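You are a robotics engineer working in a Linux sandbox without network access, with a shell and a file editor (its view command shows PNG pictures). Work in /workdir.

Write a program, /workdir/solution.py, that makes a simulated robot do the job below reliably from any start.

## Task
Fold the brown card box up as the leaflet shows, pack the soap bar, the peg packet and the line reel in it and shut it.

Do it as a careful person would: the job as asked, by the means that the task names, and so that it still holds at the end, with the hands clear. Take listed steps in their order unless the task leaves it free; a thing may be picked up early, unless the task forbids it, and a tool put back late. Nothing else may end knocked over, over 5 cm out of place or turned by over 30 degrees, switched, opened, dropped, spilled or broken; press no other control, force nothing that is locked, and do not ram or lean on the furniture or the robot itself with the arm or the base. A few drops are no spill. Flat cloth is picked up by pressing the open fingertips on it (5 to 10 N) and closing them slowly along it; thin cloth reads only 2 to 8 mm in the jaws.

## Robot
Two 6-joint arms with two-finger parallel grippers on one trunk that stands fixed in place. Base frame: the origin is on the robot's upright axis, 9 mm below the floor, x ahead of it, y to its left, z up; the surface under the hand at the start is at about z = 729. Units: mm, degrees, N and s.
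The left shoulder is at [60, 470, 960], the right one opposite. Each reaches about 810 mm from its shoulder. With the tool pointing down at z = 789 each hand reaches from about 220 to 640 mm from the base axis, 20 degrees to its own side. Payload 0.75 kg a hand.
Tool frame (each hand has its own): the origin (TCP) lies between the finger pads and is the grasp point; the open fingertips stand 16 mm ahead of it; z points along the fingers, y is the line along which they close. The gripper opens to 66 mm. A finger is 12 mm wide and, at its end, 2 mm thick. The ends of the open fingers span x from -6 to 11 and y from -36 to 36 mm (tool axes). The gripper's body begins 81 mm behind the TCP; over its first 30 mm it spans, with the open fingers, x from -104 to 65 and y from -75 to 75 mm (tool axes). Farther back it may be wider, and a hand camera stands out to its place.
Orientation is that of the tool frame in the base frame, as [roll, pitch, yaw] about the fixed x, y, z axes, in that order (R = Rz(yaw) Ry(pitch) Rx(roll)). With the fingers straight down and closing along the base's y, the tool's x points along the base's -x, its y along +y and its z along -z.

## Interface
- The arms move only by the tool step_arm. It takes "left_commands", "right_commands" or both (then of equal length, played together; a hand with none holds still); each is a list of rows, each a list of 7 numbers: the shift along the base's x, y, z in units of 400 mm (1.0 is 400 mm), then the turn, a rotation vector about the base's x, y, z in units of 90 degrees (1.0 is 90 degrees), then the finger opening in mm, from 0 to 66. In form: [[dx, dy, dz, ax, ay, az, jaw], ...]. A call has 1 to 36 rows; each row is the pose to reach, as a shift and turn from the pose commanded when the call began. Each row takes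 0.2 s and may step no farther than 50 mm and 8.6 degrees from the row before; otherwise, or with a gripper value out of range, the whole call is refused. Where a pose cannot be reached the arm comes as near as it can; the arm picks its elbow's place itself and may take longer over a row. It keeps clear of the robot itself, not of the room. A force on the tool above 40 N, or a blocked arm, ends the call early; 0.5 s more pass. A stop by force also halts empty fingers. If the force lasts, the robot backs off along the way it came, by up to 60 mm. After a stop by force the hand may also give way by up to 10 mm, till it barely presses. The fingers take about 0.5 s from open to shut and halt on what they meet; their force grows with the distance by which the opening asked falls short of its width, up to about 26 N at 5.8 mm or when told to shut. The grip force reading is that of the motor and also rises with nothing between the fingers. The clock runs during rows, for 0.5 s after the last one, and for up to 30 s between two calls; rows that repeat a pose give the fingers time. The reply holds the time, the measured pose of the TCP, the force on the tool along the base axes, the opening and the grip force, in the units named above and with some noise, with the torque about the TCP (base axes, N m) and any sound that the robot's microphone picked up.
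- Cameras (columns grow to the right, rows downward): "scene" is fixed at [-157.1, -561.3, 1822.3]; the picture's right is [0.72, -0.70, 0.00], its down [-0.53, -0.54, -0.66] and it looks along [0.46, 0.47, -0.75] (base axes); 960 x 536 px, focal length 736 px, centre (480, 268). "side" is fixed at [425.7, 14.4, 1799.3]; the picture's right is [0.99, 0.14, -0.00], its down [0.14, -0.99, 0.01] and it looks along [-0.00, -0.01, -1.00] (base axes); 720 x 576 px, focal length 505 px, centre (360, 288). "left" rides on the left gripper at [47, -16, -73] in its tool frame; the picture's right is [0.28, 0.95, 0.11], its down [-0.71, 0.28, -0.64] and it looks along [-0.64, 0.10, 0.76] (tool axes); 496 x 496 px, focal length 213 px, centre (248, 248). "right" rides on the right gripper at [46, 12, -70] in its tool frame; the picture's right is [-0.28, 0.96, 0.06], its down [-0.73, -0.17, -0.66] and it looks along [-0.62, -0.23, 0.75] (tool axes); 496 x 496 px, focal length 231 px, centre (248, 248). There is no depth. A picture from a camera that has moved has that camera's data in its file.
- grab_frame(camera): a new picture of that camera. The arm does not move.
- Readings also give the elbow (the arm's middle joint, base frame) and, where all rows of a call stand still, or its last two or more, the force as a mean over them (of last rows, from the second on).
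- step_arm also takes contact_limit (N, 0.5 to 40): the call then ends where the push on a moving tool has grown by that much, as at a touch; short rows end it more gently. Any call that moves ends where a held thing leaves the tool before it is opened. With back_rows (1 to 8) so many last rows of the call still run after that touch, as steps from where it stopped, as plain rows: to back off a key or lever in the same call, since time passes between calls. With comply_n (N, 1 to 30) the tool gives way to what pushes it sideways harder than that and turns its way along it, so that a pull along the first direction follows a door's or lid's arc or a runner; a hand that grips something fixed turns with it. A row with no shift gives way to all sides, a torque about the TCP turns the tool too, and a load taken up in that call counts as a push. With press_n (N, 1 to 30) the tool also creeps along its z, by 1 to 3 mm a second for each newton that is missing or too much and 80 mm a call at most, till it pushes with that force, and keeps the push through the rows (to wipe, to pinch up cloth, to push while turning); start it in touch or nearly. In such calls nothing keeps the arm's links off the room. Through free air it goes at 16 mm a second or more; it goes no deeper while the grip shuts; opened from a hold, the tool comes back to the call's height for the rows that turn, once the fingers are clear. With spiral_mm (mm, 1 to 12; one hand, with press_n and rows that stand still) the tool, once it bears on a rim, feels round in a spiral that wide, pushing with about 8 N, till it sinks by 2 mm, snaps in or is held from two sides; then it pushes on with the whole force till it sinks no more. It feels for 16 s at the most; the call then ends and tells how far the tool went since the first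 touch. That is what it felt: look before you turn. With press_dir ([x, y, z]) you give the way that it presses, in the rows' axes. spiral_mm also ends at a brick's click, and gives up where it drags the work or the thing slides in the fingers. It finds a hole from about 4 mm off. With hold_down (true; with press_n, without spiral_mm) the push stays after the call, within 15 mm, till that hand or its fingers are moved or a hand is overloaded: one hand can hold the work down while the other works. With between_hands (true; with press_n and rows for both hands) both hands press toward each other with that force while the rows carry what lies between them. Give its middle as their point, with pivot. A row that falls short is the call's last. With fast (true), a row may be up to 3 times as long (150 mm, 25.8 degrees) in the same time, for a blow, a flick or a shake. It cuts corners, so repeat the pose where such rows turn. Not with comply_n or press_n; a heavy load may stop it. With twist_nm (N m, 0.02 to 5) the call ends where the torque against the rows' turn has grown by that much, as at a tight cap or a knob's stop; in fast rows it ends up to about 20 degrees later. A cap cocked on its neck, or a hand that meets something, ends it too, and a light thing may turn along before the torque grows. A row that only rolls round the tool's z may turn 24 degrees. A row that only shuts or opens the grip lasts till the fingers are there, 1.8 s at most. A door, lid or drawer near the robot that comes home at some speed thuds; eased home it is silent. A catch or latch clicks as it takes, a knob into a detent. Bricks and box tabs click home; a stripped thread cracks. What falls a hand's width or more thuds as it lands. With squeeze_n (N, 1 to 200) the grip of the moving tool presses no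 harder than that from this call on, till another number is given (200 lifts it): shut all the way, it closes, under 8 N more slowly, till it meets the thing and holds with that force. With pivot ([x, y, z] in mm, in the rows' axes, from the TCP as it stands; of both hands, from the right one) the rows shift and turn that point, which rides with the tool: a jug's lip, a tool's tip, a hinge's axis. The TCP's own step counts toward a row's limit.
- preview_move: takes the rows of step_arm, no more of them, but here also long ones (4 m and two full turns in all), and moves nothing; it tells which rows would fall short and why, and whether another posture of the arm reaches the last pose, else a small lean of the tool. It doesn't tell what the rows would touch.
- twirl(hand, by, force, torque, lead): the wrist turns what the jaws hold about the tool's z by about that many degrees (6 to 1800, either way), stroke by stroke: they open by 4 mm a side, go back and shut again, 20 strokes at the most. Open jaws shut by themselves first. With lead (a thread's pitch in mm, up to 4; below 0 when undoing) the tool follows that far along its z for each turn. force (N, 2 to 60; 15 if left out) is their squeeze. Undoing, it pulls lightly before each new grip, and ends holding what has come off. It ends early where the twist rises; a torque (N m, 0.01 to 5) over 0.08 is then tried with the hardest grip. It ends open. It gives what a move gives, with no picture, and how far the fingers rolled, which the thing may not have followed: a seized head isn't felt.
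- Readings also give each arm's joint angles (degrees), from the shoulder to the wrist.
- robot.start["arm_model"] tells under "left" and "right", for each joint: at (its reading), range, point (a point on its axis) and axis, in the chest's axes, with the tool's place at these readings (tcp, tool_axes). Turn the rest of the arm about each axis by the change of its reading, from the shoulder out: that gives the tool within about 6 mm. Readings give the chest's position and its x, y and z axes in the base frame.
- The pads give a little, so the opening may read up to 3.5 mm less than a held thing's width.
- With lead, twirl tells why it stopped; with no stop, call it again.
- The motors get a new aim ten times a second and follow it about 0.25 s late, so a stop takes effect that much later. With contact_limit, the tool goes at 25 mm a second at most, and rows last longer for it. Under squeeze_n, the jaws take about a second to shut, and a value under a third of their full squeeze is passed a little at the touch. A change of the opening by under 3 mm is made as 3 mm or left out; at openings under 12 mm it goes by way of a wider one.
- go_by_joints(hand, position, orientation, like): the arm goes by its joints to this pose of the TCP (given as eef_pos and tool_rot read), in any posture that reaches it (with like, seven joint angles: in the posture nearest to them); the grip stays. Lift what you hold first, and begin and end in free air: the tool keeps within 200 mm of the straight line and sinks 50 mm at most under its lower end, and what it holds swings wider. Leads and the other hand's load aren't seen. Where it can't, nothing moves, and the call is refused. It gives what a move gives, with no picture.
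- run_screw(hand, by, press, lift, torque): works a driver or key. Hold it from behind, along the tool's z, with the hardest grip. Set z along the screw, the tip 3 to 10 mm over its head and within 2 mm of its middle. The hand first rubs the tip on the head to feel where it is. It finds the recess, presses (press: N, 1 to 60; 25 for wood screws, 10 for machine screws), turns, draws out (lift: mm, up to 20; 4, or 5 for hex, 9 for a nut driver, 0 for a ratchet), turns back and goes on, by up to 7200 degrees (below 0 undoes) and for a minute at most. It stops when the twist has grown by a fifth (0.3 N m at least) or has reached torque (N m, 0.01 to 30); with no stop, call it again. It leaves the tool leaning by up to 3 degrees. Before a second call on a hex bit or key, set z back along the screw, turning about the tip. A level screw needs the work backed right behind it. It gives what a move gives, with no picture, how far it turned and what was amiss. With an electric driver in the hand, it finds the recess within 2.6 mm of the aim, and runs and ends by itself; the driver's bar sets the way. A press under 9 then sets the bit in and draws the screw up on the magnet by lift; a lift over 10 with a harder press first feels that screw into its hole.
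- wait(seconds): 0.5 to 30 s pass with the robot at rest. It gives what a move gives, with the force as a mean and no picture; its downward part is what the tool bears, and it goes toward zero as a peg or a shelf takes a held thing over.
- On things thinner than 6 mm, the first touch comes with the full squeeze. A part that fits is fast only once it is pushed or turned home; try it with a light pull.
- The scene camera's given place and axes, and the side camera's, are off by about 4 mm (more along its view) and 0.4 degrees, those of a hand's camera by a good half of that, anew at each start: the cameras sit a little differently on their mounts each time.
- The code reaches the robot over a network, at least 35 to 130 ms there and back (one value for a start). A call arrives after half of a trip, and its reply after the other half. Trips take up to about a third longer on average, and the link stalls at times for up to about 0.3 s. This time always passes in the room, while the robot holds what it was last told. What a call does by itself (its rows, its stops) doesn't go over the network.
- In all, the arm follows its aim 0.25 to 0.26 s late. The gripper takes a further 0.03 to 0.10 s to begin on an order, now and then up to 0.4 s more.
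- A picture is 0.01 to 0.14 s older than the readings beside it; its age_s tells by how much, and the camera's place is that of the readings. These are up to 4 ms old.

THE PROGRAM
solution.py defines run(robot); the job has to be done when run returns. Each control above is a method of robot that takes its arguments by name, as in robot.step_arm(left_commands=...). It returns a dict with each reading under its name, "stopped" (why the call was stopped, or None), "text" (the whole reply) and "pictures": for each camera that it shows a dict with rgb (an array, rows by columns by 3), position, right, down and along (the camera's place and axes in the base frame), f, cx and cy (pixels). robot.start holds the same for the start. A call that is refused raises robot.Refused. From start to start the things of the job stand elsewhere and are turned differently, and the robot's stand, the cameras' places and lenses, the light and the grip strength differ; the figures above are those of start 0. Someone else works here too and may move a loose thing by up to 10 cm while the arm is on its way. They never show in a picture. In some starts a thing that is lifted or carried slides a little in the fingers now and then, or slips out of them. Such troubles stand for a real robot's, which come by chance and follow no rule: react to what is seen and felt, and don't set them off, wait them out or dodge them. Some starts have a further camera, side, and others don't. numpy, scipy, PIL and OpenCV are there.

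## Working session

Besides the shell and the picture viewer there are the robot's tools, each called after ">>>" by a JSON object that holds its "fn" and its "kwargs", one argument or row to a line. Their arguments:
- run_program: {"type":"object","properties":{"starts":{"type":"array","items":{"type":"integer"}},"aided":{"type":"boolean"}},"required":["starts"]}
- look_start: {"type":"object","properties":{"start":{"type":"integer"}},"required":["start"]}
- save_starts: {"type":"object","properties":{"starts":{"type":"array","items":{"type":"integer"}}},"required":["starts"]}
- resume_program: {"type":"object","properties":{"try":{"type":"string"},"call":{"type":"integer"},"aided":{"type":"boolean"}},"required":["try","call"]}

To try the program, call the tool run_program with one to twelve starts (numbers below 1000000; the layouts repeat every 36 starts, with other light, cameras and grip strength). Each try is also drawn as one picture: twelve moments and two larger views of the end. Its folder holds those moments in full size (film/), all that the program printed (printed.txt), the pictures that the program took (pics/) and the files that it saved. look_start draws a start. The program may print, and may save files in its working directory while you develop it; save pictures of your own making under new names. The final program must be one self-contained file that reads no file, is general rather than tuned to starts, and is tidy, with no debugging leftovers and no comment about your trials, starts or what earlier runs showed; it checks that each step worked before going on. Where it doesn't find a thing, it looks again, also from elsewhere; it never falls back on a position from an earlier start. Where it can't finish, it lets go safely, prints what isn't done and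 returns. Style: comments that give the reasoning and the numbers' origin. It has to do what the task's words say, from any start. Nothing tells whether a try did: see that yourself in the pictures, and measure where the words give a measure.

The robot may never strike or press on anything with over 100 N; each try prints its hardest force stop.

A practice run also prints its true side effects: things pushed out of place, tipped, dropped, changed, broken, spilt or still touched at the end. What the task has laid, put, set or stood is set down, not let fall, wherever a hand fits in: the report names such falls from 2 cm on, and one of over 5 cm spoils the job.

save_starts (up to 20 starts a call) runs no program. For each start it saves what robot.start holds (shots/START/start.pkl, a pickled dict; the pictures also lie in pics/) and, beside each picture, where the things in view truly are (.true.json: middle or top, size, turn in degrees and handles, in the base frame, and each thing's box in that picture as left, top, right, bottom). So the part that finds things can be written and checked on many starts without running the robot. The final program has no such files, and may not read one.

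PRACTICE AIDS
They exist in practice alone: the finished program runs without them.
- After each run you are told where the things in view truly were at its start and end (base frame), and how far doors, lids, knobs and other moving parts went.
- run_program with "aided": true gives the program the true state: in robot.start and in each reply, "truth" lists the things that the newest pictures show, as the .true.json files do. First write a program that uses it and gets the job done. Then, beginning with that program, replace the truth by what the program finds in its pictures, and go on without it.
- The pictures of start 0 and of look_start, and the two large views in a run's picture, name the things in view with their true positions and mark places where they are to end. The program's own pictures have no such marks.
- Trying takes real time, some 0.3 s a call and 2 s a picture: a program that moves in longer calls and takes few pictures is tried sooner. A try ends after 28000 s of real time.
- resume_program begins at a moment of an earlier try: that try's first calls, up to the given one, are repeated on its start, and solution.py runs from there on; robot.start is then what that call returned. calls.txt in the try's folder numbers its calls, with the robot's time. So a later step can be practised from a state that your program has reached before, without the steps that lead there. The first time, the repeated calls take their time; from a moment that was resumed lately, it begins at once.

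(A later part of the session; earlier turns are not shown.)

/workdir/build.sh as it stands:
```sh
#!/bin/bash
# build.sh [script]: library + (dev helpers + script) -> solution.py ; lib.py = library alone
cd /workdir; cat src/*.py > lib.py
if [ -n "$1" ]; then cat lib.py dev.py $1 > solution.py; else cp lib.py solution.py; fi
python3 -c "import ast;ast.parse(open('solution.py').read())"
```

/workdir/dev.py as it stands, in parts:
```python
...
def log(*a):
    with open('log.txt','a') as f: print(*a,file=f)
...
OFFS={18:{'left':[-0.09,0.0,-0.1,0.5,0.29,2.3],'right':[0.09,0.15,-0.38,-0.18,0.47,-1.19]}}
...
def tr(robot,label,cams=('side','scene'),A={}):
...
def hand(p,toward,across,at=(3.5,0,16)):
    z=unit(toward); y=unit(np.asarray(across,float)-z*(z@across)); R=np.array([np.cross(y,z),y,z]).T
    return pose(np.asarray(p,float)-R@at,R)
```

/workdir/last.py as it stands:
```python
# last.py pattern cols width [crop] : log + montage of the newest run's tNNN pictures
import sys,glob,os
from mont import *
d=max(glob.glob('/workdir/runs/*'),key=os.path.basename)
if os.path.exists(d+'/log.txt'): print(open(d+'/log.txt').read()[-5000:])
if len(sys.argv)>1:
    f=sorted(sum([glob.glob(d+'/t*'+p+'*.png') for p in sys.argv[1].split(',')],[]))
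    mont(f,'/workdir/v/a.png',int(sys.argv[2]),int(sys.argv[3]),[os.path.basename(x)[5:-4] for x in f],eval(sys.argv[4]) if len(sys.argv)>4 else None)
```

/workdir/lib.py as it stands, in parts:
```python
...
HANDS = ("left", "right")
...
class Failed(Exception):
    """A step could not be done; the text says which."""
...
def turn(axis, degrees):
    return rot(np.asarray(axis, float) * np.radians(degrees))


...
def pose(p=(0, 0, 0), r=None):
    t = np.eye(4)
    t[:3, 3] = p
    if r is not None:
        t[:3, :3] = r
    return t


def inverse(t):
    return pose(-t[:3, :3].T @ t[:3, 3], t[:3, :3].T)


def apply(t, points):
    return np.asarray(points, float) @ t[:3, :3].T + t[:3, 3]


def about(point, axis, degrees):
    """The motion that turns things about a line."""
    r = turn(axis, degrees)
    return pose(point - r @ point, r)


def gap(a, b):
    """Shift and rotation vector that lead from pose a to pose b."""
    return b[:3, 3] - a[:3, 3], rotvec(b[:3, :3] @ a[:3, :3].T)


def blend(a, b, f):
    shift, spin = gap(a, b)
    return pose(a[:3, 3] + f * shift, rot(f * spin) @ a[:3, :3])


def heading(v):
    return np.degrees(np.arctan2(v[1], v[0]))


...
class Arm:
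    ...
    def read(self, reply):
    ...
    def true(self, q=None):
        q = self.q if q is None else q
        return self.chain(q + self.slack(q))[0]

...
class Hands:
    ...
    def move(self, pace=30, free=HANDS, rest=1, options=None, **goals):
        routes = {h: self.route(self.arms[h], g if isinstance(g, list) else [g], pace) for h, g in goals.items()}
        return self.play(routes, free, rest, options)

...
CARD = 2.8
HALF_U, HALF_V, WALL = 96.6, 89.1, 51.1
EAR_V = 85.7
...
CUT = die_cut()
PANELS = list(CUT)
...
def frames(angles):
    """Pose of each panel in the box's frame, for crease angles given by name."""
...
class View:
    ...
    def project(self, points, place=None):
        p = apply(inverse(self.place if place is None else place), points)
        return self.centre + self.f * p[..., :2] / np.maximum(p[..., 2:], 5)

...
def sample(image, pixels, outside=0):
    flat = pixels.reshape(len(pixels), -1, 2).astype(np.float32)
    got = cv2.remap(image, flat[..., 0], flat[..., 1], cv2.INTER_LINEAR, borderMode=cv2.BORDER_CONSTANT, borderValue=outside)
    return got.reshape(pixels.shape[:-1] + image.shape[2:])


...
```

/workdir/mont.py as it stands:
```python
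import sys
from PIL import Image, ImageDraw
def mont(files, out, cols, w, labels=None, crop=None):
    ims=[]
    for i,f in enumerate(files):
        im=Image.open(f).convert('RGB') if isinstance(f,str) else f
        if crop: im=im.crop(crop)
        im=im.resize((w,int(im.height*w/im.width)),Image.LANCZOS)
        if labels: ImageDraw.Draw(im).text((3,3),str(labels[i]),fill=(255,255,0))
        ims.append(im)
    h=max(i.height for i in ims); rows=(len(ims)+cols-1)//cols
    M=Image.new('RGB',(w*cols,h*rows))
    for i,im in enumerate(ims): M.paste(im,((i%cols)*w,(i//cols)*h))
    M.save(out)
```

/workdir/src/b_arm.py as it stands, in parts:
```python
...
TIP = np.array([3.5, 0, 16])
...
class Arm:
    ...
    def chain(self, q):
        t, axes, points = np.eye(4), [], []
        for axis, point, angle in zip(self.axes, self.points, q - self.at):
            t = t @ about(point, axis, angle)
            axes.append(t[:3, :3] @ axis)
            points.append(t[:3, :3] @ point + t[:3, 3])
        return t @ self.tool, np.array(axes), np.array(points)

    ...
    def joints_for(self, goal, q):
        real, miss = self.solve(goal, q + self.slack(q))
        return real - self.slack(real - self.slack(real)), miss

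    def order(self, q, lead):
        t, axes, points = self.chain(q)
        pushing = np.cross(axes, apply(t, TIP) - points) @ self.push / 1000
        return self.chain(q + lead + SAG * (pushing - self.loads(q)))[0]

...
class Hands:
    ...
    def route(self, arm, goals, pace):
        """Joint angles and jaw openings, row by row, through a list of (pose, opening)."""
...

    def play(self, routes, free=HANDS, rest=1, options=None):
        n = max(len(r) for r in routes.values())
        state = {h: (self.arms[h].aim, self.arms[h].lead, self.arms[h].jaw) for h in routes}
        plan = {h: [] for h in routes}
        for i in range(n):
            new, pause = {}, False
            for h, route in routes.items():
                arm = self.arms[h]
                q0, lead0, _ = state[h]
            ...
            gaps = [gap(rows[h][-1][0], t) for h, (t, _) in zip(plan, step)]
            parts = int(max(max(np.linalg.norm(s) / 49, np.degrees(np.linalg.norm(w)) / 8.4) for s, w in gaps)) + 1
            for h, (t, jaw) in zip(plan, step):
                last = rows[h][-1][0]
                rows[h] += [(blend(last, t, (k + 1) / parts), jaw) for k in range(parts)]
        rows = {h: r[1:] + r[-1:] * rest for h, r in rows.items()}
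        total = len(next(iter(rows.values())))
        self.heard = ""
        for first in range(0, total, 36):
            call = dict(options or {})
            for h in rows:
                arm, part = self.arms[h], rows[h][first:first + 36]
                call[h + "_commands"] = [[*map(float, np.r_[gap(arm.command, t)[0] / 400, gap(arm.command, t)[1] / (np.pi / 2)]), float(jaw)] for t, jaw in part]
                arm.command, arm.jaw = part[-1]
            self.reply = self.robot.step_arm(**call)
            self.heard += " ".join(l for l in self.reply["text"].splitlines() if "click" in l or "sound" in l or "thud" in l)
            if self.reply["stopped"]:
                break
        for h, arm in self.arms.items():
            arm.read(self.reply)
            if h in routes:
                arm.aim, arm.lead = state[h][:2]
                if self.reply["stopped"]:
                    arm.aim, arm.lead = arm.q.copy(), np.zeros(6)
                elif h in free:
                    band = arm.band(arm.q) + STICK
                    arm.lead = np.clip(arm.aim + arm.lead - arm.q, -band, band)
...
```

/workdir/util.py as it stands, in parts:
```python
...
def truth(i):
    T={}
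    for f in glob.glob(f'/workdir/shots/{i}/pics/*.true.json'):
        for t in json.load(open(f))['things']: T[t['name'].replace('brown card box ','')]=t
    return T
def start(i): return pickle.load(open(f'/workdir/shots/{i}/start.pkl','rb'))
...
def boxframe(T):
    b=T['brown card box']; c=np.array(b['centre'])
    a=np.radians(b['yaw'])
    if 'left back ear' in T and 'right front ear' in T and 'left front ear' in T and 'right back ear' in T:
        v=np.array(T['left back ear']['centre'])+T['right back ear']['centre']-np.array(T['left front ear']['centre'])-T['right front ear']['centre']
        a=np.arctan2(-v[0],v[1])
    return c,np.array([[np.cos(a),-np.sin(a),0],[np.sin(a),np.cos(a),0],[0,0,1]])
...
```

```bash
cd /workdir && python3 last.py left 3 496 "(0,0,496,400)"
```

```text
begin [433.6  92.3 719.9] yaw -2.7 tilt 0 s-=14.0
    [-146.5    0.4    0.9  -87.     0.3    1. ] [-8.9  9.9 14.7] 59.5 4.4 [-0.09, -0.5, 0.04]
    [-127.3   -2.2   34.1  -85.4   -2.2    2.1] [-11.8  10.4  16. ] 52.7 0.2 [0.08, -0.51, 0.06]
lifted [435.5  91.1 720. ] yaw -2.4 tilt 0 s-=59.3
free [438.7  89.9 720. ] yaw -2.2 tilt 0 s-=27.5
later [438.7  89.9 720. ] yaw -2.2 tilt 0 s-=27.5
    [-137.9   -2.2    1.8  -98.1   -2.6    1.7] [ 1.2 -2.1  5.9] 39.8 6.6 [-0.04, -0.15, 0.03]
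g40 [439.2  88.1 719.9] yaw -2.4 tilt 0 s-=31.4
    [-126.8   -3.7    3.8  -93.5   -3.8    3.8] [ 0.5 -1.5  3.8] 33.3 5.0 [0.1, -0.02, 0.02]
g34 [445.6  87.2 719.8] yaw -2.4 tilt 0 s-=40.4
    [-118.1   -4.     5.7  -91.2   -4.2    5.9] [ 1.9 -3.1  0. ] 26.9 2.3 [0.1, 0.04, 0.06]
g26 [447.3  87.  719.9] yaw -2.5 tilt 0 s-=52.9
    [-102.9   -4.7    8.2  -89.6   -4.8    8.4] [ 1.4 -1.1  4.5] 13.3 5.6 [0.11, -0.07, 0.01]
g15 [450.2  86.1 720.1] yaw -2.6 tilt 0 s-=64.0
pre [451.   86.7 726.9] yaw -2.6 tilt 3 s-=63.1 s+=0.8
    [-97.9   0.6  14.  -95.9   0.6  14. ] [-1.2  1.1  0.5] 2.0 32.5 [-0.23, -0.21, 0.05]
g90 [451.6  89.6 727.2] yaw -2.6 tilt 3 s-=88.0 s+=1.9
    [-97.8   0.6  14.  -95.8   0.6  14. ] [-1.8  1.1  0.2] 2.0 32.9 [-0.23, -0.22, 0.05]
g90 [451.5  89.6 727.2] yaw -2.6 tilt 3 s-=88.2 s+=1.9
rel90 [464.8  89.9 719.9] yaw -1.5 tilt 0 s-=48.2 s+=1.4
    [-85.6  -1.4  23.6 -83.7  -1.4  22.9] [-5.   7.4  9.6] 2.0 32.3 [-0.18, -0.34, 0.03]
g110 [470.   86.9 719.8] yaw -2.0 tilt 0 s-=107.4 s+=1.1
rel110 [484.8  88.3 719.8] yaw -0.7 tilt 0 s-=56.9 s+=1.1
```

```bash
cd /workdir
head -50 runs/019_start18/calls.txt | tail -18; cat > x/e5.py <<'EOF'
def run(robot):
    H=Hands(robot); L,R=H.left,H.right
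    for h in HANDS: H.arms[h].error[:6]=OFFS[18][h]
    B,A=tr(robot,'begin',('side','left'))
    hold=lambda z:B@hand([40,-75,z],[.3,.8,-1],-X,(8.5,0,16))
    def P(a,r,t=-10,dz=0): return B@hand([-96.6-r*np.cos(np.radians(a)),20,r*np.sin(np.radians(a))+dz],turn(Y,t)@-Z,X,(3.5,-33,16))
    tip=lambda:apply(inverse(B)@L.true(),[3.5,-33,16])
    rtip=lambda:apply(inverse(B)@R.true(),[[-1,0,16],[8.5,0,16]]).ravel()
    if apply(hold(0),[-1,0,16])[2]<apply(hold(0),[8.5,0,16])[2]: hold=lambda z:B@hand([40,-75,z],[.3,.8,-1],-X,(-1,0,16))
    H.move(left=[P(60,70),P(27,62),P(10,55)]); H.move(right=(hold(40),0))
    H.move(pace=8,right=hold(6)); log(rtip())
    H.move(pace=3,free=(),right=hold(1),rest=2); log(rtip(),R.force)
    R.push=-10*Z; H.move(pace=3,free=(),right=hold(1),rest=2); log(rtip(),R.force)
    B,_=tr(robot,'held',('side',))
    def W(a): return P(a,np.interp(a,[90,120],[50,38]),dz=np.interp(a,[90,120,160],[-12,0,2]))
    last=27
    for a in (70,90,110,130,145,160,175):
        H.move(pace=8,left=[W(b) for b in np.linspace(last,a,8)],rest=3); log(tip(),L.force,H.reply['left_ft_torque'],H.reply['left_grasp_force'],H.heard)
        tr(robot,f'p{a}',('side','left'))
        last=.5*a-15
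        H.move(pace=8,left=[W(b) for b in np.linspace(a,last,8)])
        B,_=tr(robot,f'rel{a}',('side','left'))
EOF
./build.sh x/e5.py; python3 fake.py 18
```

```text
33 39.2 s grab_frame
34 41.1 s step_arm
35 41.2 s grab_frame
36 41.5 s grab_frame
37 43.4 s step_arm
38 45.1 s step_arm
39 46.7 s step_arm
40 49.7 s step_arm
41 49.7 s grab_frame
42 50.0 s grab_frame
43 51.3 s step_arm
44 52.9 s step_arm
45 52.9 s grab_frame
46 53.2 s grab_frame
47 73.9 s wait
48 73.9 s grab_frame
49 74.2 s grab_frame
50 76.3 s step_arm
18 ok 19 67
```

>>> {"fn": "resume_program", "kwargs": {
  "try": "019_start18",
  "call": 44,
  "aided": true
}}

```text
start 18: the program ran to its end; ended at 124 s after 50 calls; force stops 0; side effects: gift box is still touched; picture: runs/020_start18/film.png
truly, at the start (base frame, mm): brown card box middle [392.0, 46.0, 720.0], turned -4.0 degrees; soap bar middle [319.0, -212.0, 734.0], turned 91.0 degrees; brown card box inside top [392.0, 48.0, 721.0], turned -4.0 degrees; peg packet middle [422.0, -238.0, 734.0], turned -42.0 degrees; line reel middle [489.0, -291.0, 734.0], turned 123.0 degrees; small white tray middle [406.0, -248.0, 725.0], turned -103.0 degrees; brown card box inner wall middle [381.0, -126.0, 720.0], turned to -0.0 degrees (shut 90.0, open 0.0); brown card box left side middle [270.0, 54.0, 720.0], turned to 0.0 degrees (shut 90.0, open 0.0); brown card box wall top middle [382.0, -97.0, 720.0], turned to -0.0 degrees (shut 90.0, open 0.0); brown card box back wall middle [399.0, 161.0, 720.0], turned to -0.0 degrees (shut 90.0, open 0.0); brown card box left back ear middle [278.0, 168.0, 720.0], turned to 0.0 degrees (shut 90.0, open 0.0); brown card box front wall middle [384.0, -69.0, 720.0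], turned to -0.0 degrees (shut 90.0, open 0.0); brown card box left front ear middle [263.0, -61.0, 720.0], turned to -0.0 degrees (shut 90.0, open 0.0); brown card box right side middle [514.0, 38.0, 720.0], turned to 0.0 degrees (shut 90.0, open 0.0); brown card box right front ear middle [506.0, -77.0, 720.0], turned to -0.0 degrees (shut 90.0, open 0.0); brown card box right back ear middle [521.0, 152.0, 720.0], turned to 0.0 degrees (shut 90.0, open 0.0)
truly, at the end (base frame, mm): brown card box middle [451.0, 90.0, 720.0], turned -5.0 degrees; soap bar middle [319.0, -212.0, 734.0], turned 91.0 degrees; brown card box inside top [451.0, 92.0, 721.0], turned -5.0 degrees; peg packet middle [422.0, -238.0, 734.0], turned -42.0 degrees; line reel middle [489.0, -291.0, 734.0], turned 123.0 degrees; brown card box left side middle [355.0, 99.0, 745.0], turned to 90.8 degrees (shut 90.0, open 0.0); brown card box front wall middle [441.0, -24.0, 720.0], turned to 0.2 degrees (shut 90.0, open 0.0); brown card box wall top middle [438.0, -53.0, 720.0], turned to -0.0 degrees (shut 90.0, open 0.0); brown card box left back ear middle [347.0, 208.0, 746.0], turned to -38.2 degrees (shut 90.0, open 0.0); brown card box right front ear middle [562.0, -35.0, 720.0], turned to 0.2 degrees (shut 90.0, open 0.0); brown card box inner wall middle [435.0, -81.0, 720.0], turned to -0.0 degrees (shut 90.0, open 0.0); brown card box right side middle [573.0, 79.0, 720.0], turned to 0.3 degrees (shut 90.0, open 0.0); brown card box left front ear middle [327.0, -8.0, 746.0], turned to -38.2 degrees (shut 90.0, open 0.0); brown card box back wall middle [461.0, 205.0, 720.0], turned to 0.0 degrees (shut 90.0, open 0.0); brown card box right back ear middle [583.0, 193.0, 720.0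], turned to 0.0 degrees (shut 90.0, open 0.0); brown card box left lid wing middle [360.0, 327.0, 720.0], turned to 0.0 degrees (shut 90.0, open 0.0)
truly, parts that move: brown card box inner wall turns from 90 (shut) to 0 (open) degrees: -0 at the start, -0 to -0 on the way, -0 at the end; brown card box left side turns from 90 (shut) to 0 (open) degrees: 0 at the start, 0 to 160.4 on the way, 90.8 at the end; brown card box wall top turns from 90 (shut) to 0 (open) degrees: -0 at the start, -0 to -0 on the way, -0 at the end; brown card box back wall turns from 90 (shut) to 0 (open) degrees: -0 at the start, -0.1 to -0 on the way, 0 at the end; brown card box left back ear turns from 90 (shut) to 0 (open) degrees: 0 at the start, -76.1 to 0 on the way, -38.2 at the end; brown card box front wall turns from 90 (shut) to 0 (open) degrees: -0 at the start, -0 to 0.2 on the way, 0.2 at the end; brown card box left front ear turns from 90 (shut) to 0 (open) degrees: -0 at the start, -76.1 to -0 on the way, -38.2 at the end; brown card box right side turns from 90 (shut) to 0 (open) degrees: 0 at the start, 0 to 0.3 on the way, 0.3 at the end
```

```bash
cd /workdir && python3 last.py left 3 496 "(0,0,496,400)"
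```

```text
begin [438.7  89.9 720. ] yaw -2.2 tilt 0 s-=27.5
[ 39.7 -67.6  10.7  39.6 -75.    4.8]
[ 39.9 -66.4   8.5  40.  -73.8   2.5] [-7.5 -7.4  7.9]
[ 40.6 -65.2   8.1  40.6 -72.6   2.1] [-8.6 -9.4 14.3]
held [439.4  91.3 720. ] yaw -1.9 tilt 0 s-=27.5
[-120.5   19.3   34.6] [-11.2   9.4   3.9] [-0.09, 0.02, -0.12] 0.3 
p70 [441.7  92.2 720. ] yaw -2.9 tilt 0 s-=58.8
rel70 [443.1  92.5 720. ] yaw -3.6 tilt 0 s-=30.8
[-100.1   21.7   36.5] [-11.5  10.    3.4] [-0.06, 0.0, -0.1] 0.9 
p90 [445.2  92.7 719.9] yaw -4.5 tilt 0 s-=83.1
rel90 [445.1  92.8 719.9] yaw -4.5 tilt 0 s-=42.7
[-83.5  18.8  36.4] [-9.9  9.3  4.9] [-0.04, 0.01, -0.08] 0.9 
p110 [445.4  92.8 720. ] yaw -4.5 tilt 0 s-=111.4
rel110 [445.3  92.8 720. ] yaw -4.5 tilt 0 s-=58.5
[-72.6  19.7  31.5] [-10.2   9.8   4.4] [-0.09, -0.03, -0.07] 0.6 
p130 [445.4  92.8 720. ] yaw -4.5 tilt 0 s-=128.7
rel130 [445.4  92.8 720. ] yaw -4.6 tilt 0 s-=68.6
[-67.2  19.5  26.8] [-12.1  10.9   9. ] [0.24, 0.36, -0.06] 0.6 
p145 [445.5  92.8 720. ] yaw -4.6 tilt 0 s-=139.0 e--=-8.9 e-+=-8.9
rel145 [445.6  92.7 720.1] yaw -4.6 tilt 0 s-=76.8 e--=-0.8 e-+=-0.8
[-63.5  18.7  21.3] [-15.8  12.9  17. ] [0.46, 0.71, -0.09] 0.7 
p160 [447.4  91.9 719.9] yaw -4.8 tilt 0 s-=147.3 e--=-28.6 e-+=-28.5
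rel160 [447.4  91.8 719.8] yaw -4.8 tilt 0 s-=83.3 e--=-13.6 e-+=-13.6
[-58.5  18.5  13.1] [-16.3  13.9  21.8] [0.52, 0.91, -0.06] 0.1 
p175 [451.   90.2 719.8] yaw -5.2 tilt 0 s-=160.4 e--=-76.1 e-+=-76.1
rel175 [450.9  90.3 719.9] yaw -5.2 tilt 0 s-=90.8 e--=-38.2 e-+=-38.2
```

```bash
cd /workdir
ls v | head -50; ls pics | head; python3 last.py side_rel145,left_rel145,left_p130 3 600
```

```text
a.png
b.png
begin [438.7  89.9 720. ] yaw -2.2 tilt 0 s-=27.5
[ 39.7 -67.6  10.7  39.6 -75.    4.8]
[ 39.9 -66.4   8.5  40.  -73.8   2.5] [-7.5 -7.4  7.9]
[ 40.6 -65.2   8.1  40.6 -72.6   2.1] [-8.6 -9.4 14.3]
held [439.4  91.3 720. ] yaw -1.9 tilt 0 s-=27.5
[-120.5   19.3   34.6] [-11.2   9.4   3.9] [-0.09, 0.02, -0.12] 0.3 
p70 [441.7  92.2 720. ] yaw -2.9 tilt 0 s-=58.8
rel70 [443.1  92.5 720. ] yaw -3.6 tilt 0 s-=30.8
[-100.1   21.7   36.5] [-11.5  10.    3.4] [-0.06, 0.0, -0.1] 0.9 
p90 [445.2  92.7 719.9] yaw -4.5 tilt 0 s-=83.1
rel90 [445.1  92.8 719.9] yaw -4.5 tilt 0 s-=42.7
[-83.5  18.8  36.4] [-9.9  9.3  4.9] [-0.04, 0.01, -0.08] 0.9 
p110 [445.4  92.8 720. ] yaw -4.5 tilt 0 s-=111.4
rel110 [445.3  92.8 720. ] yaw -4.5 tilt 0 s-=58.5
[-72.6  19.7  31.5] [-10.2   9.8   4.4] [-0.09, -0.03, -0.07] 0.6 
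p130 [445.4  92.8 720. ] yaw -4.5 tilt 0 s-=128.7
rel130 [445.4  92.8 720. ] yaw -4.6 tilt 0 s-=68.6
[-67.2  19.5  26.8] [-12.1  10.9   9. ] [0.24, 0.36, -0.06] 0.6 
p145 [445.5  92.8 720. ] yaw -4.6 tilt 0 s-=139.0 e--=-8.9 e-+=-8.9
rel145 [445.6  92.7 720.1] yaw -4.6 tilt 0 s-=76.8 e--=-0.8 e-+=-0.8
[-63.5  18.7  21.3] [-15.8  12.9  17. ] [0.46, 0.71, -0.09] 0.7 
p160 [447.4  91.9 719.9] yaw -4.8 tilt 0 s-=147.3 e--=-28.6 e-+=-28.5
rel160 [447.4  91.8 719.8] yaw -4.8 tilt 0 s-=83.3 e--=-13.6 e-+=-13.6
[-58.5  18.5  13.1] [-16.3  13.9  21.8] [0.52, 0.91, -0.06] 0.1 
p175 [451.   90.2 719.8] yaw -5.2 tilt 0 s-=160.4 e--=-76.1 e-+=-76.1
rel175 [450.9  90.3 719.9] yaw -5.2 tilt 0 s-=90.8 e--=-38.2 e-+=-38.2
```

View /workdir/v/a.png

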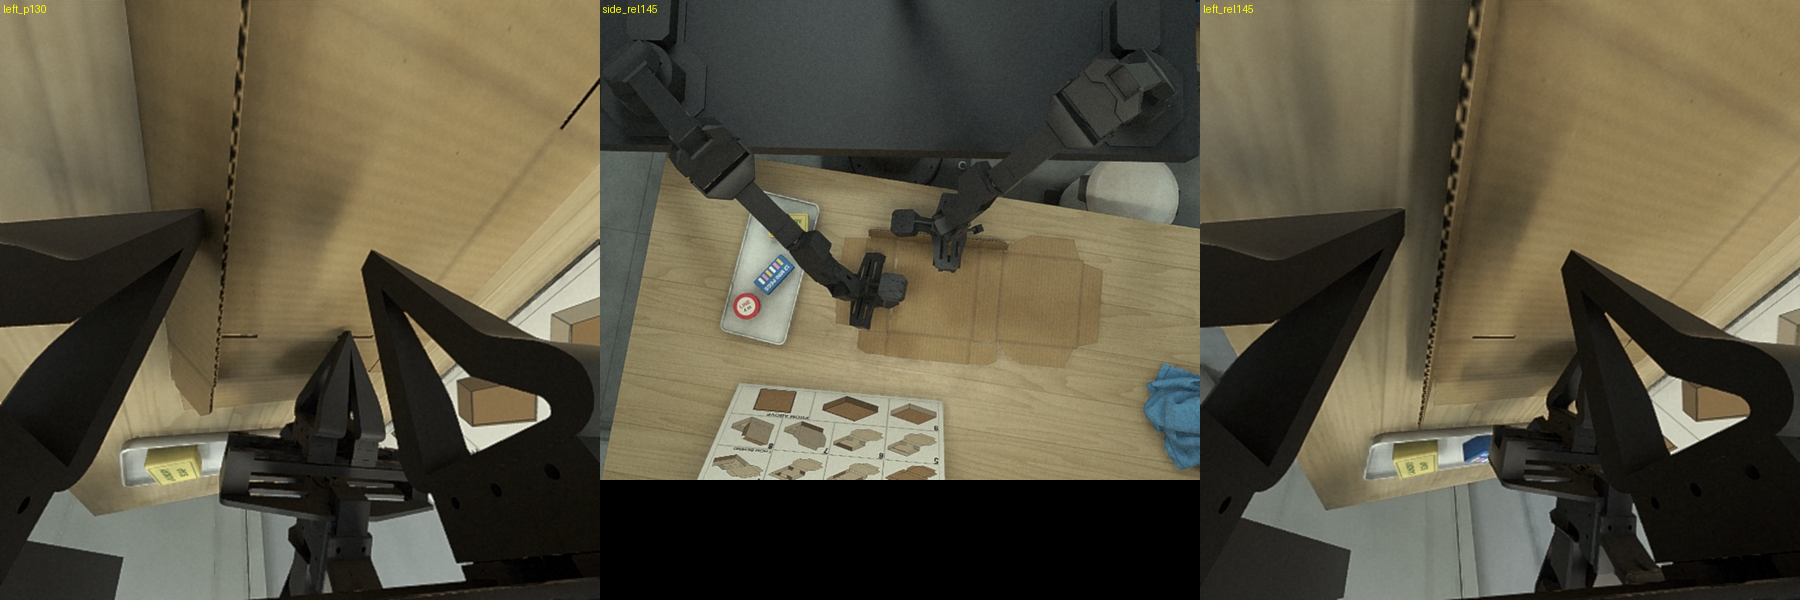

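```bash
cd /workdir && cat > an8.py <<'EOF'
exec(open('lib.py').read()); exec(open('dev.py').read())
import util,sys
from mont import *
ims=[]
for i in range(36):
    s=util.start(i); T=util.truth(i); c,R=util.boxframe(T); v=View(s['pictures']['side'])
    k=4.;x,y=np.meshgrid(np.arange(850,50,-k),np.arange(750,-550,-k),indexing='ij')
    im=sample(v.rgb,v.project(np.stack([x,y,0*x+c[2]],-1))).copy()
    im=np.clip(im*(170/np.percentile(im,90)),0,255).astype(np.uint8)
    px=lambda p:np.int32(np.c_[(750-p[:,1])/k,(850-p[:,0])/k])
    B=pose([370,60,0],turn(Z,0))
    for n in PANELS: cv2.polylines(im,[px(apply(B,np.c_[CUT[n][3],np.zeros(len(CUT[n][3]))]))],True,(0,255,255),1)
    ims.append(Image.fromarray(im))
mont(ims,'v/a.png',6,325,[str(i) for i in range(36)])
EOF
python3 an8.py
```

```text
(no output)
```

View /workdir/v/a.png

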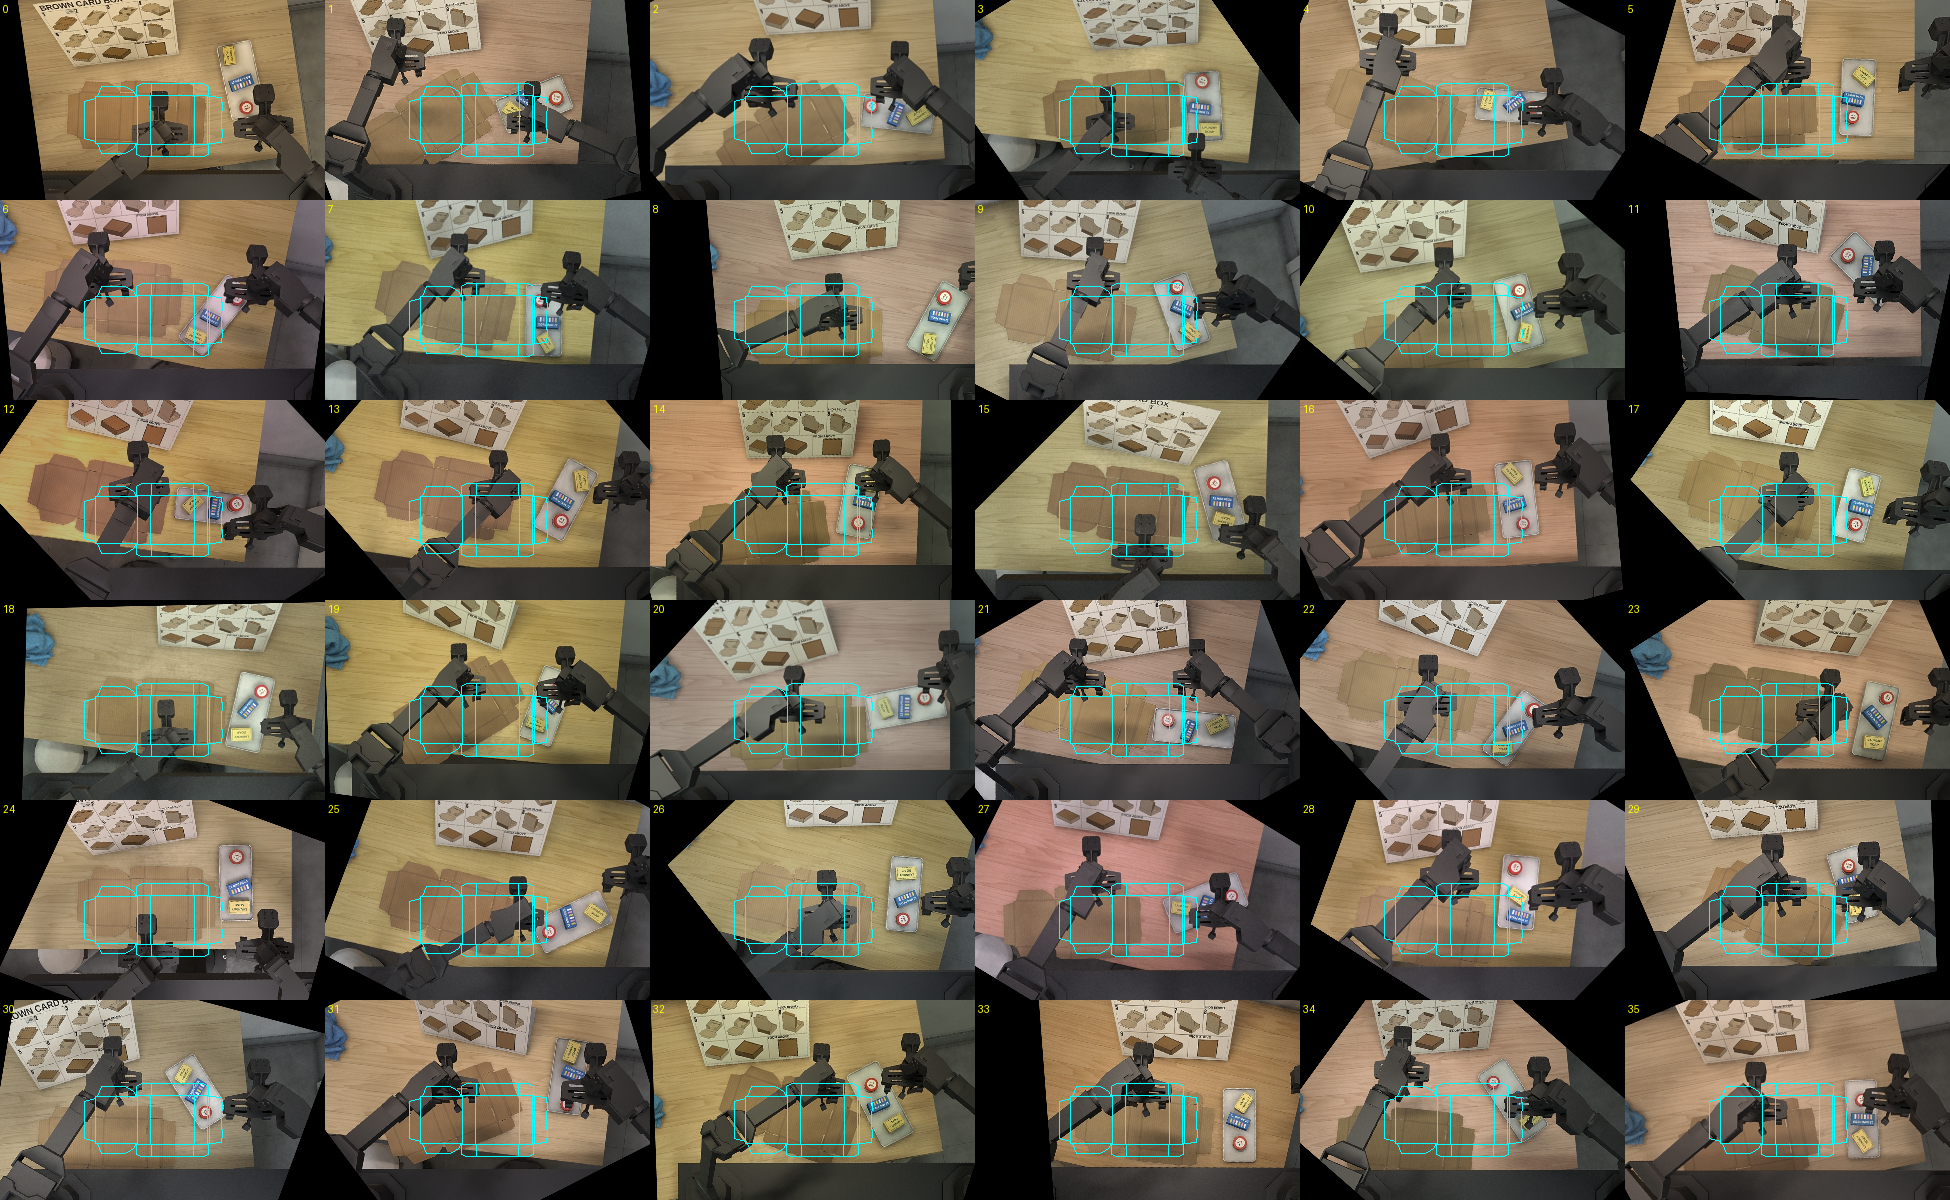

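```bash
cd /workdir
cat > src/e_fold.py <<'EOF'
# ---------------------------------------------------------------- hand poses at a crease

DECK_X, DECK_Z = 178, 842
HULL = np.array([[x, y, z] for x in (-15, 15) for y in (-75, 75) for z in (-75, -100)]
                + [[-115, y, z] for y in (-30, 30) for z in (-93, -145)] + [[67, y, -73] for y in (-25, 25)]
                + [[x, y, -170] for x in (-35, 35) for y in (-35, 35)], float)


def polar(r, degrees, off=0.0):
    """A point r along a flap that stands at this angle and off to its outer side: (outward, up) from the crease."""
    a = np.radians(degrees)
    return np.array([r * np.cos(a) + off * np.sin(a), r * np.sin(a) - off * np.cos(a)])


class Crease:
    """Hand poses in the plane across a crease."""

    def __init__(self, box, angles, name, along=0.0, tilt=0.0, flip=1):
        parent, point, axis, _ = CUT[name]
        out = np.cross(Z, axis)
        self.frame = box @ frames(angles)[parent] @ pose(np.array([*point, 0]) + along * abs(axis), np.array([axis, out, Z]).T)
        self.rest = turn(Y, tilt) @ np.diag([-flip, flip, -1.0])
        self.flip = flip
        self.corner = 3.7 - 4.7 * np.clip(self.rest[2, 0] * 20, -1, 1)

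    def hand(self, point, lean, opening, tip=0, jaw=None):
        """The outer (1) or inner (-1) fingertip, or their middle, at a point; the hand leans inward."""
        r = turn(X, lean) @ self.rest
        t = self.frame @ pose([0, *point] - r @ [self.corner, tip * self.flip * opening / 2, 16], r)
        return t, float(np.clip(opening if jaw is None else jaw, 0, 66))


def lifted(goal, by):
    return pose(by * Z) @ goal[0], goal[1]


EOF
python3 - <<'EOF'
s=open('/workdir/src/b_arm.py').read()
s=s.replace('''    def order(self, q, lead):''','''    def posture(self, goal):
        """Joint angles for a pose, with the wrist bent downward."""
        waist = -heading(goal[:3, 3] - 180 * goal[:3, 2] - self.shoulder)
        q = np.array([waist, 30, 90, 0, 55, 0.0])
        q[5] = np.clip(np.degrees(gap(self.chain(q)[0], goal)[1] @ self.chain(q)[1][5]), -165, 165)
        return self.joints_for(goal, q)

    def strain(self, goals):
        """How awkward a run of poses is: near the joints' limits, a straight wrist or the deck."""
        q, _ = self.posture(goals[0][0])
        worst = 0
        for goal, _ in goals:
            q, miss = self.joints_for(goal, q)
            hull = apply(goal, HULL)
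            room = np.maximum(hull[:, 0] - DECK_X, hull[:, 2] - DECK_Z).min()
            margin = np.minimum(q - self.limits[0], self.limits[1] - q).min()
            worst = max(worst, 100 * (miss > 1) + max(0, 12 - margin) + max(0, 30 - abs(q[4])) + 5 * max(0, 5 - room))
        return worst

    def order(self, q, lead):''')
s=s.replace('''    def play(self,''','''    def travel(self, hand, goal, height):
        """Rise to a height, swing over by the joints and come down on the goal."""
        arm = self.arms[hand]
        here, (there, jaw) = arm.true(arm.aim), goal
        over = [pose(max(0, height - t[2, 3]) * Z) @ t for t in (here, there)]
        rows = self.route(arm, over[:1], 35)
        end, miss = arm.posture(there)
        if miss > 3:
            raise Failed(f"the {hand} arm does not reach {there[:3, 3].round()}")
        down = [end]
        steps = int((over[1][2, 3] - there[2, 3]) / 30) + 1
        for i in range(steps):
            down.append(arm.joints_for(blend(there, over[1], (i + 1) / steps), down[-1])[0])
        first, last = rows[-1][0], down.pop()
        n = int(max(abs(last - first).max() / 7.5, np.linalg.norm(gap(*over)[0]) / 40)) + 1
        rows += [(first + (last - first) * (i + 1) / n, jaw) for i in range(n)] + [(q, jaw) for q in down[::-1]]
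        return self.play({hand: rows})

    def play(self,''')
s=s.replace('''            if self.reply["stopped"]:
                break
''','''            if "short" in self.reply["text"] or self.reply["stopped"]:
                print("MOVE", self.reply["t"], self.reply["stopped"], [l for l in self.reply["text"].splitlines() if "short" in l])
            if self.reply["stopped"]:
                break
''')
open('/workdir/src/b_arm.py','w').write(s)
EOF
cat > src/f_job.py <<'EOF'
# ---------------------------------------------------------------- the job

WORK = np.array([385.0, 330.0])


class Folder:
    def __init__(self, robot):
        self.robot = robot
        self.hands = Hands(robot)
        self.arm = self.hands.left
        self.box, self.angles = None, {}

    def move(self, goals, pace=10, touching=False, rest=1, **options):
        return self.hands.move(pace, () if touching else HANDS, rest, options, left=goals)

    def travel(self, goal, height=130):
        return self.hands.travel("left", goal, self.box[2, 3] + height)

    def crease(self, name, path, along=0.0, tilts=(0, -15, 15, -25, 25)):
        """The way to hold the hand at a crease that makes path(crease) easiest for the arm."""
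        best = None
        for tilt in tilts:
            for flip in (1, -1):
                c = Crease(self.box, self.angles, name, along, tilt, flip)
                goals = path(c)
                cost = self.arm.strain(goals) + abs(tilt) / 5 + abs(self.arm.posture(goals[0][0])[0] - self.arm.q).max() / 200
                if best is None or cost < best[0]:
                    best = cost, c, tilt, flip
        self.note("crease", name, round(best[0], 1), best[2:])
        return best[1]

    def drag(self, target):
        """Slide the blank under a fingertip."""
        for _ in range(6):
            shift = np.r_[target - self.box[:2, 3], 0]
            if np.linalg.norm(shift) < 12:
                return
            at = apply(self.box, [0, 50, 17])
            down = (pose(at, turn(Z, heading(at - self.arm.shoulder)) @ np.diag([-1.0, 1, -1])), 0)
            self.travel(lifted(down, 8), 60)
            self.move(down, 4, True)
            self.arm.push = -12 * Z
            self.move([down, (pose(shift) @ down[0], 0)], 15, True)
            self.feel()
            self.arm.push = 0 * Z
            self.move((pose(shift + 30 * Z) @ down[0], 0), 15)
            self.look("dragged")

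    def peel(self, name, width, along=0.0, top=45):
        """Lift a flat flap by its edge."""
        inset = (66 - width) / 2 + 1
        pin = np.array([-inset, 0.8])

        def arc(c):
            goals = []
            for angle in np.linspace(0, top * (1 + inset / width), 8):
                edge = polar(width, angle, CARD / 2) - [-inset, 1.2]
                span = np.linalg.norm(edge)
                goals.append(c.hand(pin, heading(edge), span - 1, -1, span - 8))
            return goals

        c = self.crease(name, arc, along)
        down = c.hand(pin, -2.2, 66, -1)
        self.travel(lifted(down, 10))
        self.move(down, 4, True)
        self.arm.push = -18 * Z
        self.move([down, down] + arc(c)[:1], 4, True, 2, squeeze_n=10)
        self.feel()
        self.move(arc(c)[1:], 15, True)
        self.feel()
        self.look("peeled", keep=True)
        self.arm.push = 0 * Z
        self.move([c.hand(pin + [0, 3], top, 55, -1), c.hand(pin + [0, 3], top, 66, -1), c.hand(pin + [0, 25], top / 2, 66, -1)], 15, squeeze_n=200)
        self.look("free")

    def scoop(self, c, width, angle, depth=16, lean=0):
        """Take a half raised flap by its edge."""
        goals = []
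        for a in np.linspace(angle, 90 + lean, 9):
            slant = np.radians(a - lean)
            opening = depth / np.tan(slant) + CARD / np.sin(slant)
            goals.append(c.hand(polar(width, a, CARD / 2) - polar(depth, 90 + lean), lean, opening, 1, opening if opening > 12 else 0))
        wide = c.hand(polar(width, angle) - polar(depth, 90 + lean) + [10, 0], lean, 66, 1)
        self.travel(lifted(wide, 10), 70)
        self.move([wide], 6)
        self.move(goals, 6, True, 3)
        self.feel()
        self.look("scooped", keep=True)

    def side(self, s):
        name = ("side", s)
        self.peel(name, WALL)
        held = lambda c, a, jaw=0: c.hand(polar(WALL - 16, a), a - 90, 0, 0, jaw)
        c = self.crease(name, lambda c: [held(c, a) for a in range(75, 140, 10)])
        self.scoop(c, WALL, self.angles[name], lean=-10)
        self.move([held(c, a) for a in np.linspace(80, 136, 8)], 15, True)
        self.look("over", keep=True)
        self.move([held(c, a) for a in np.linspace(136, 75, 8)] + [held(c, 75, 30), held(c, 75, 30), lifted(held(c, 75, 30), 35)], 15)
        self.look("side")

    def ear(self, s, e, top=150):
        name = ("ear", s, e)
        side = self.box @ frames(self.angles)["side", s]
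        hinge = np.array([0, e * EAR_V, 0])

        def held(flip, angle, jaw=0, out=0):
            r = np.array([np.cross(flip * Z, -s * X), flip * Z, -s * X]).T
            return side @ about(hinge, e * X, angle) @ pose([s * (146 - 15 + out), e * (EAR_V + 32), 0] - r @ TIP, r), jaw

        now = self.angles.get(name, 0)
        costs = {f: self.arm.strain([held(f, a) for a in np.linspace(now, top, 8)]) for f in (1, -1)}
        self.note(name, costs)
        flip = min(costs, key=costs.get)
        self.travel(held(flip, now, 30, 30))
        self.move([held(flip, now, 30)], 10)
        self.move([held(flip, now)] * 2 + [held(flip, a) for a in np.linspace(now, top, 22)], 20, True)
        self.look("over", keep=True)
        rest = 0.6 * top - 7
        self.move([held(flip, a) for a in np.linspace(top, rest, 10)] + [held(flip, rest, 20)] * 2 + [held(flip, rest, 20, 35)], 20)
        self.look("ear")


EOF
cat >> dev.py <<'EOF'
class Dev(Folder):
    def note(s,*a): log('  #',*a)
    def feel(s):
        a=s.arm; log('   ',apply(inverse(s.box)@a.true(),[[3.5,-a.opening/2,16],[3.5,a.opening/2,16]]).ravel(),a.force,a.opening,s.hands.reply['left_grasp_force'],s.hands.heard)
    def look(s,label='',keep=False):
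        B,A=tr(s.robot,label,('side','left','scene') if getattr(s,'three',0) else ('side','left'))
        if not keep: s.box,s.angles=(B if B is not None else s.box),A
def dev(robot,i=18):
    J=Dev(robot)
    for h in HANDS: J.hands.arms[h].error[:6]=OFFS[i][h]; J.hands.arms[h].jaw=min(66,J.hands.arms[h].opening)
    J.look('begin'); return J
EOF
cat > x/f1.py <<'EOF'
def run(robot):
    J=dev(robot)
    fake=hasattr(robot,'a')
    if fake:
        J.box=pose([*WORK,720]); J.look=lambda l,keep=False:J.angles.update({('side',s):{'free':27}.get(l,75) for s in (1,-1)})
    J.drag(WORK)
    for s in (1,-1): J.side(s)
    for e in (1,-1):
        for s in (1,-1): J.ear(s,e)
EOF
./build.sh x/f1.py; python3 fake.py 18; grep '#' /tmp/fk/log.txt
```

```text
18 ution.py", line 599, in travel
    return self.hands.travel("left", goal, self.box[2, 3] + height)
           ~~~~~~~~~~~~~~~~~^^^^^^^^^^^^^^^^^^^^^^^^^^^^^^^^^^^^^^^
  File "/workdir/solution.py", line 241, in travel
    return self.play({hand: rows})
           ~~~~~~~~~^^^^^^^^^^^^^^
  File "/workdir/solution.py", line 279, in play
    self.reply = self.robot.step_arm(**call)
                 ~~~~~~~~~~~~~~~~~~~^^^^^^^^
  File "/workdir/fake.py", line 19, in step_arm
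    assert np.linalg.norm(d[:,:3],axis=1).max()*400<=50 and np.linalg.norm(d[:,3:6],axis=1).max()*90<=13
           ^^^^^^^^^^^^^^^^^^^^^^^^^^^^^^^^^^^^^^^^^^^^^^^^^^^^^^^^^^^^^^^^^^^^^^^^^^^^^^^^^^^^^^^^^^^^^
AssertionError

  # crease ('side', 1) 3.6 (15, 1)
  # crease ('side', 1) 3.2 (15, 1)
  # crease ('side', -1) 3.3 (-15, -1)
  # crease ('side', -1) 19.6 (0, -1)
  # ('ear', 1, 1) {1: np.float64(109.69999999999999), -1: 0}
  # ('ear', -1, 1) {1: np.float64(84.6733566801679), -1: np.float64(144.0775460312628)}
  # ('ear', 1, -1) {1: 0, -1: np.float64(114.30000000000001)}
```

```bash
cd /workdir && python3 - <<'EOF'
s=open('/workdir/src/b_arm.py').read()
s=s.replace('''        for first in range(0, total, 36):
            call = dict(options or {})
            for h in rows:
                arm, part = self.arms[h], rows[h][first:first + 36]
''','''        last = 0
        while last < total:
            first, last = last, last + 1
            while last < min(total, first + 36) and all(np.linalg.norm(gap(self.arms[h].command, rows[h][last][0])[1]) < 2.8 for h in rows):
                last += 1
            call = dict(options or {})
            for h in rows:
                arm, part = self.arms[h], rows[h][first:last]
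''')
open('/workdir/src/b_arm.py','w').write(s)
s=open('/workdir/src/f_job.py').read()
a=s.index("    def ear(")
s=s[:a]+'''    def ear(self, s, e, top=150):
        name = ("ear", s, e)

        def held(flip, side, angle, jaw=0, out=0, lean=0):
            r = turn(-s * Y, lean) @ np.array([np.cross(flip * Z, -s * X), flip * Z, -s * X]).T
            return self.box @ frames({("side", s): side, name: angle})[name] @ pose([s * (146 - 15 + out), e * (EAR_V + 32), 0] - r @ TIP, r), jaw

        now, stands = self.angles.get(name, 0), self.angles["side", s]
        costs = {(f, side): self.arm.strain([held(f, side, a) for a in np.linspace(now, top, 8)]) + abs(side - stands) / 3 for f in (1, -1) for side in (80, 90, 100)}
        flip, side = min(costs, key=costs.get)
        self.note(name, flip, side, min(costs.values()))
        self.travel(held(flip, stands, now, 40, 30, side - stands))
        self.move([held(flip, stands, now, 40, 0, side - stands)], 10)
        self.move([held(flip, side, now, 8)] + [held(flip, side, now)] * 2 + [held(flip, side, a) for a in np.linspace(now, top, 22)], 20, True)
        self.look("over", keep=True)
        rest = 0.6 * top - 7
        self.move([held(flip, side, a) for a in np.linspace(top, rest, 10)] + [held(flip, side, rest, 20)] * 2 + [held(flip, side, rest, 20, 45)], 20)
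        self.look("ear")


'''
s=s.replace("range(75, 140, 10)","range(90, 140, 9)").replace("self.angles[name], lean=-10)","self.angles[name])").replace("np.linspace(80, 136, 8)","np.linspace(90, 136, 8)")
s=s.replace("np.linspace(136, 75, 8)] + [held(c, 75, 30), held(c, 75, 30), lifted(held(c, 75, 30), 35)]","np.linspace(136, 90, 8)] + [c.hand([10, 35], 0, 45)] * 2 + [c.hand([10, 70], 0, 45)]")
open('/workdir/src/f_job.py','w').write(s)
EOF
sed -i 's/max()\*90<=13/max()*90<=14/' fake.py; ./build.sh x/f1.py; python3 fake.py 18; grep '#' /tmp/fk/log.txt
```

```text
18 ok 40 149
  # crease ('side', 1) 3.6 (15, 1)
  # crease ('side', 1) 3.2 (15, 1)
  # crease ('side', -1) 3.2 (-15, -1)
  # crease ('side', -1) 2.7 (0, -1)
  # ('ear', 1, 1) -1 80 1.6666666666666667
  # ('ear', -1, 1) -1 100 8.333333333333334
  # ('ear', 1, -1) 1 80 1.6666666666666667
  # ('ear', -1, -1) 1 90 5.0
```

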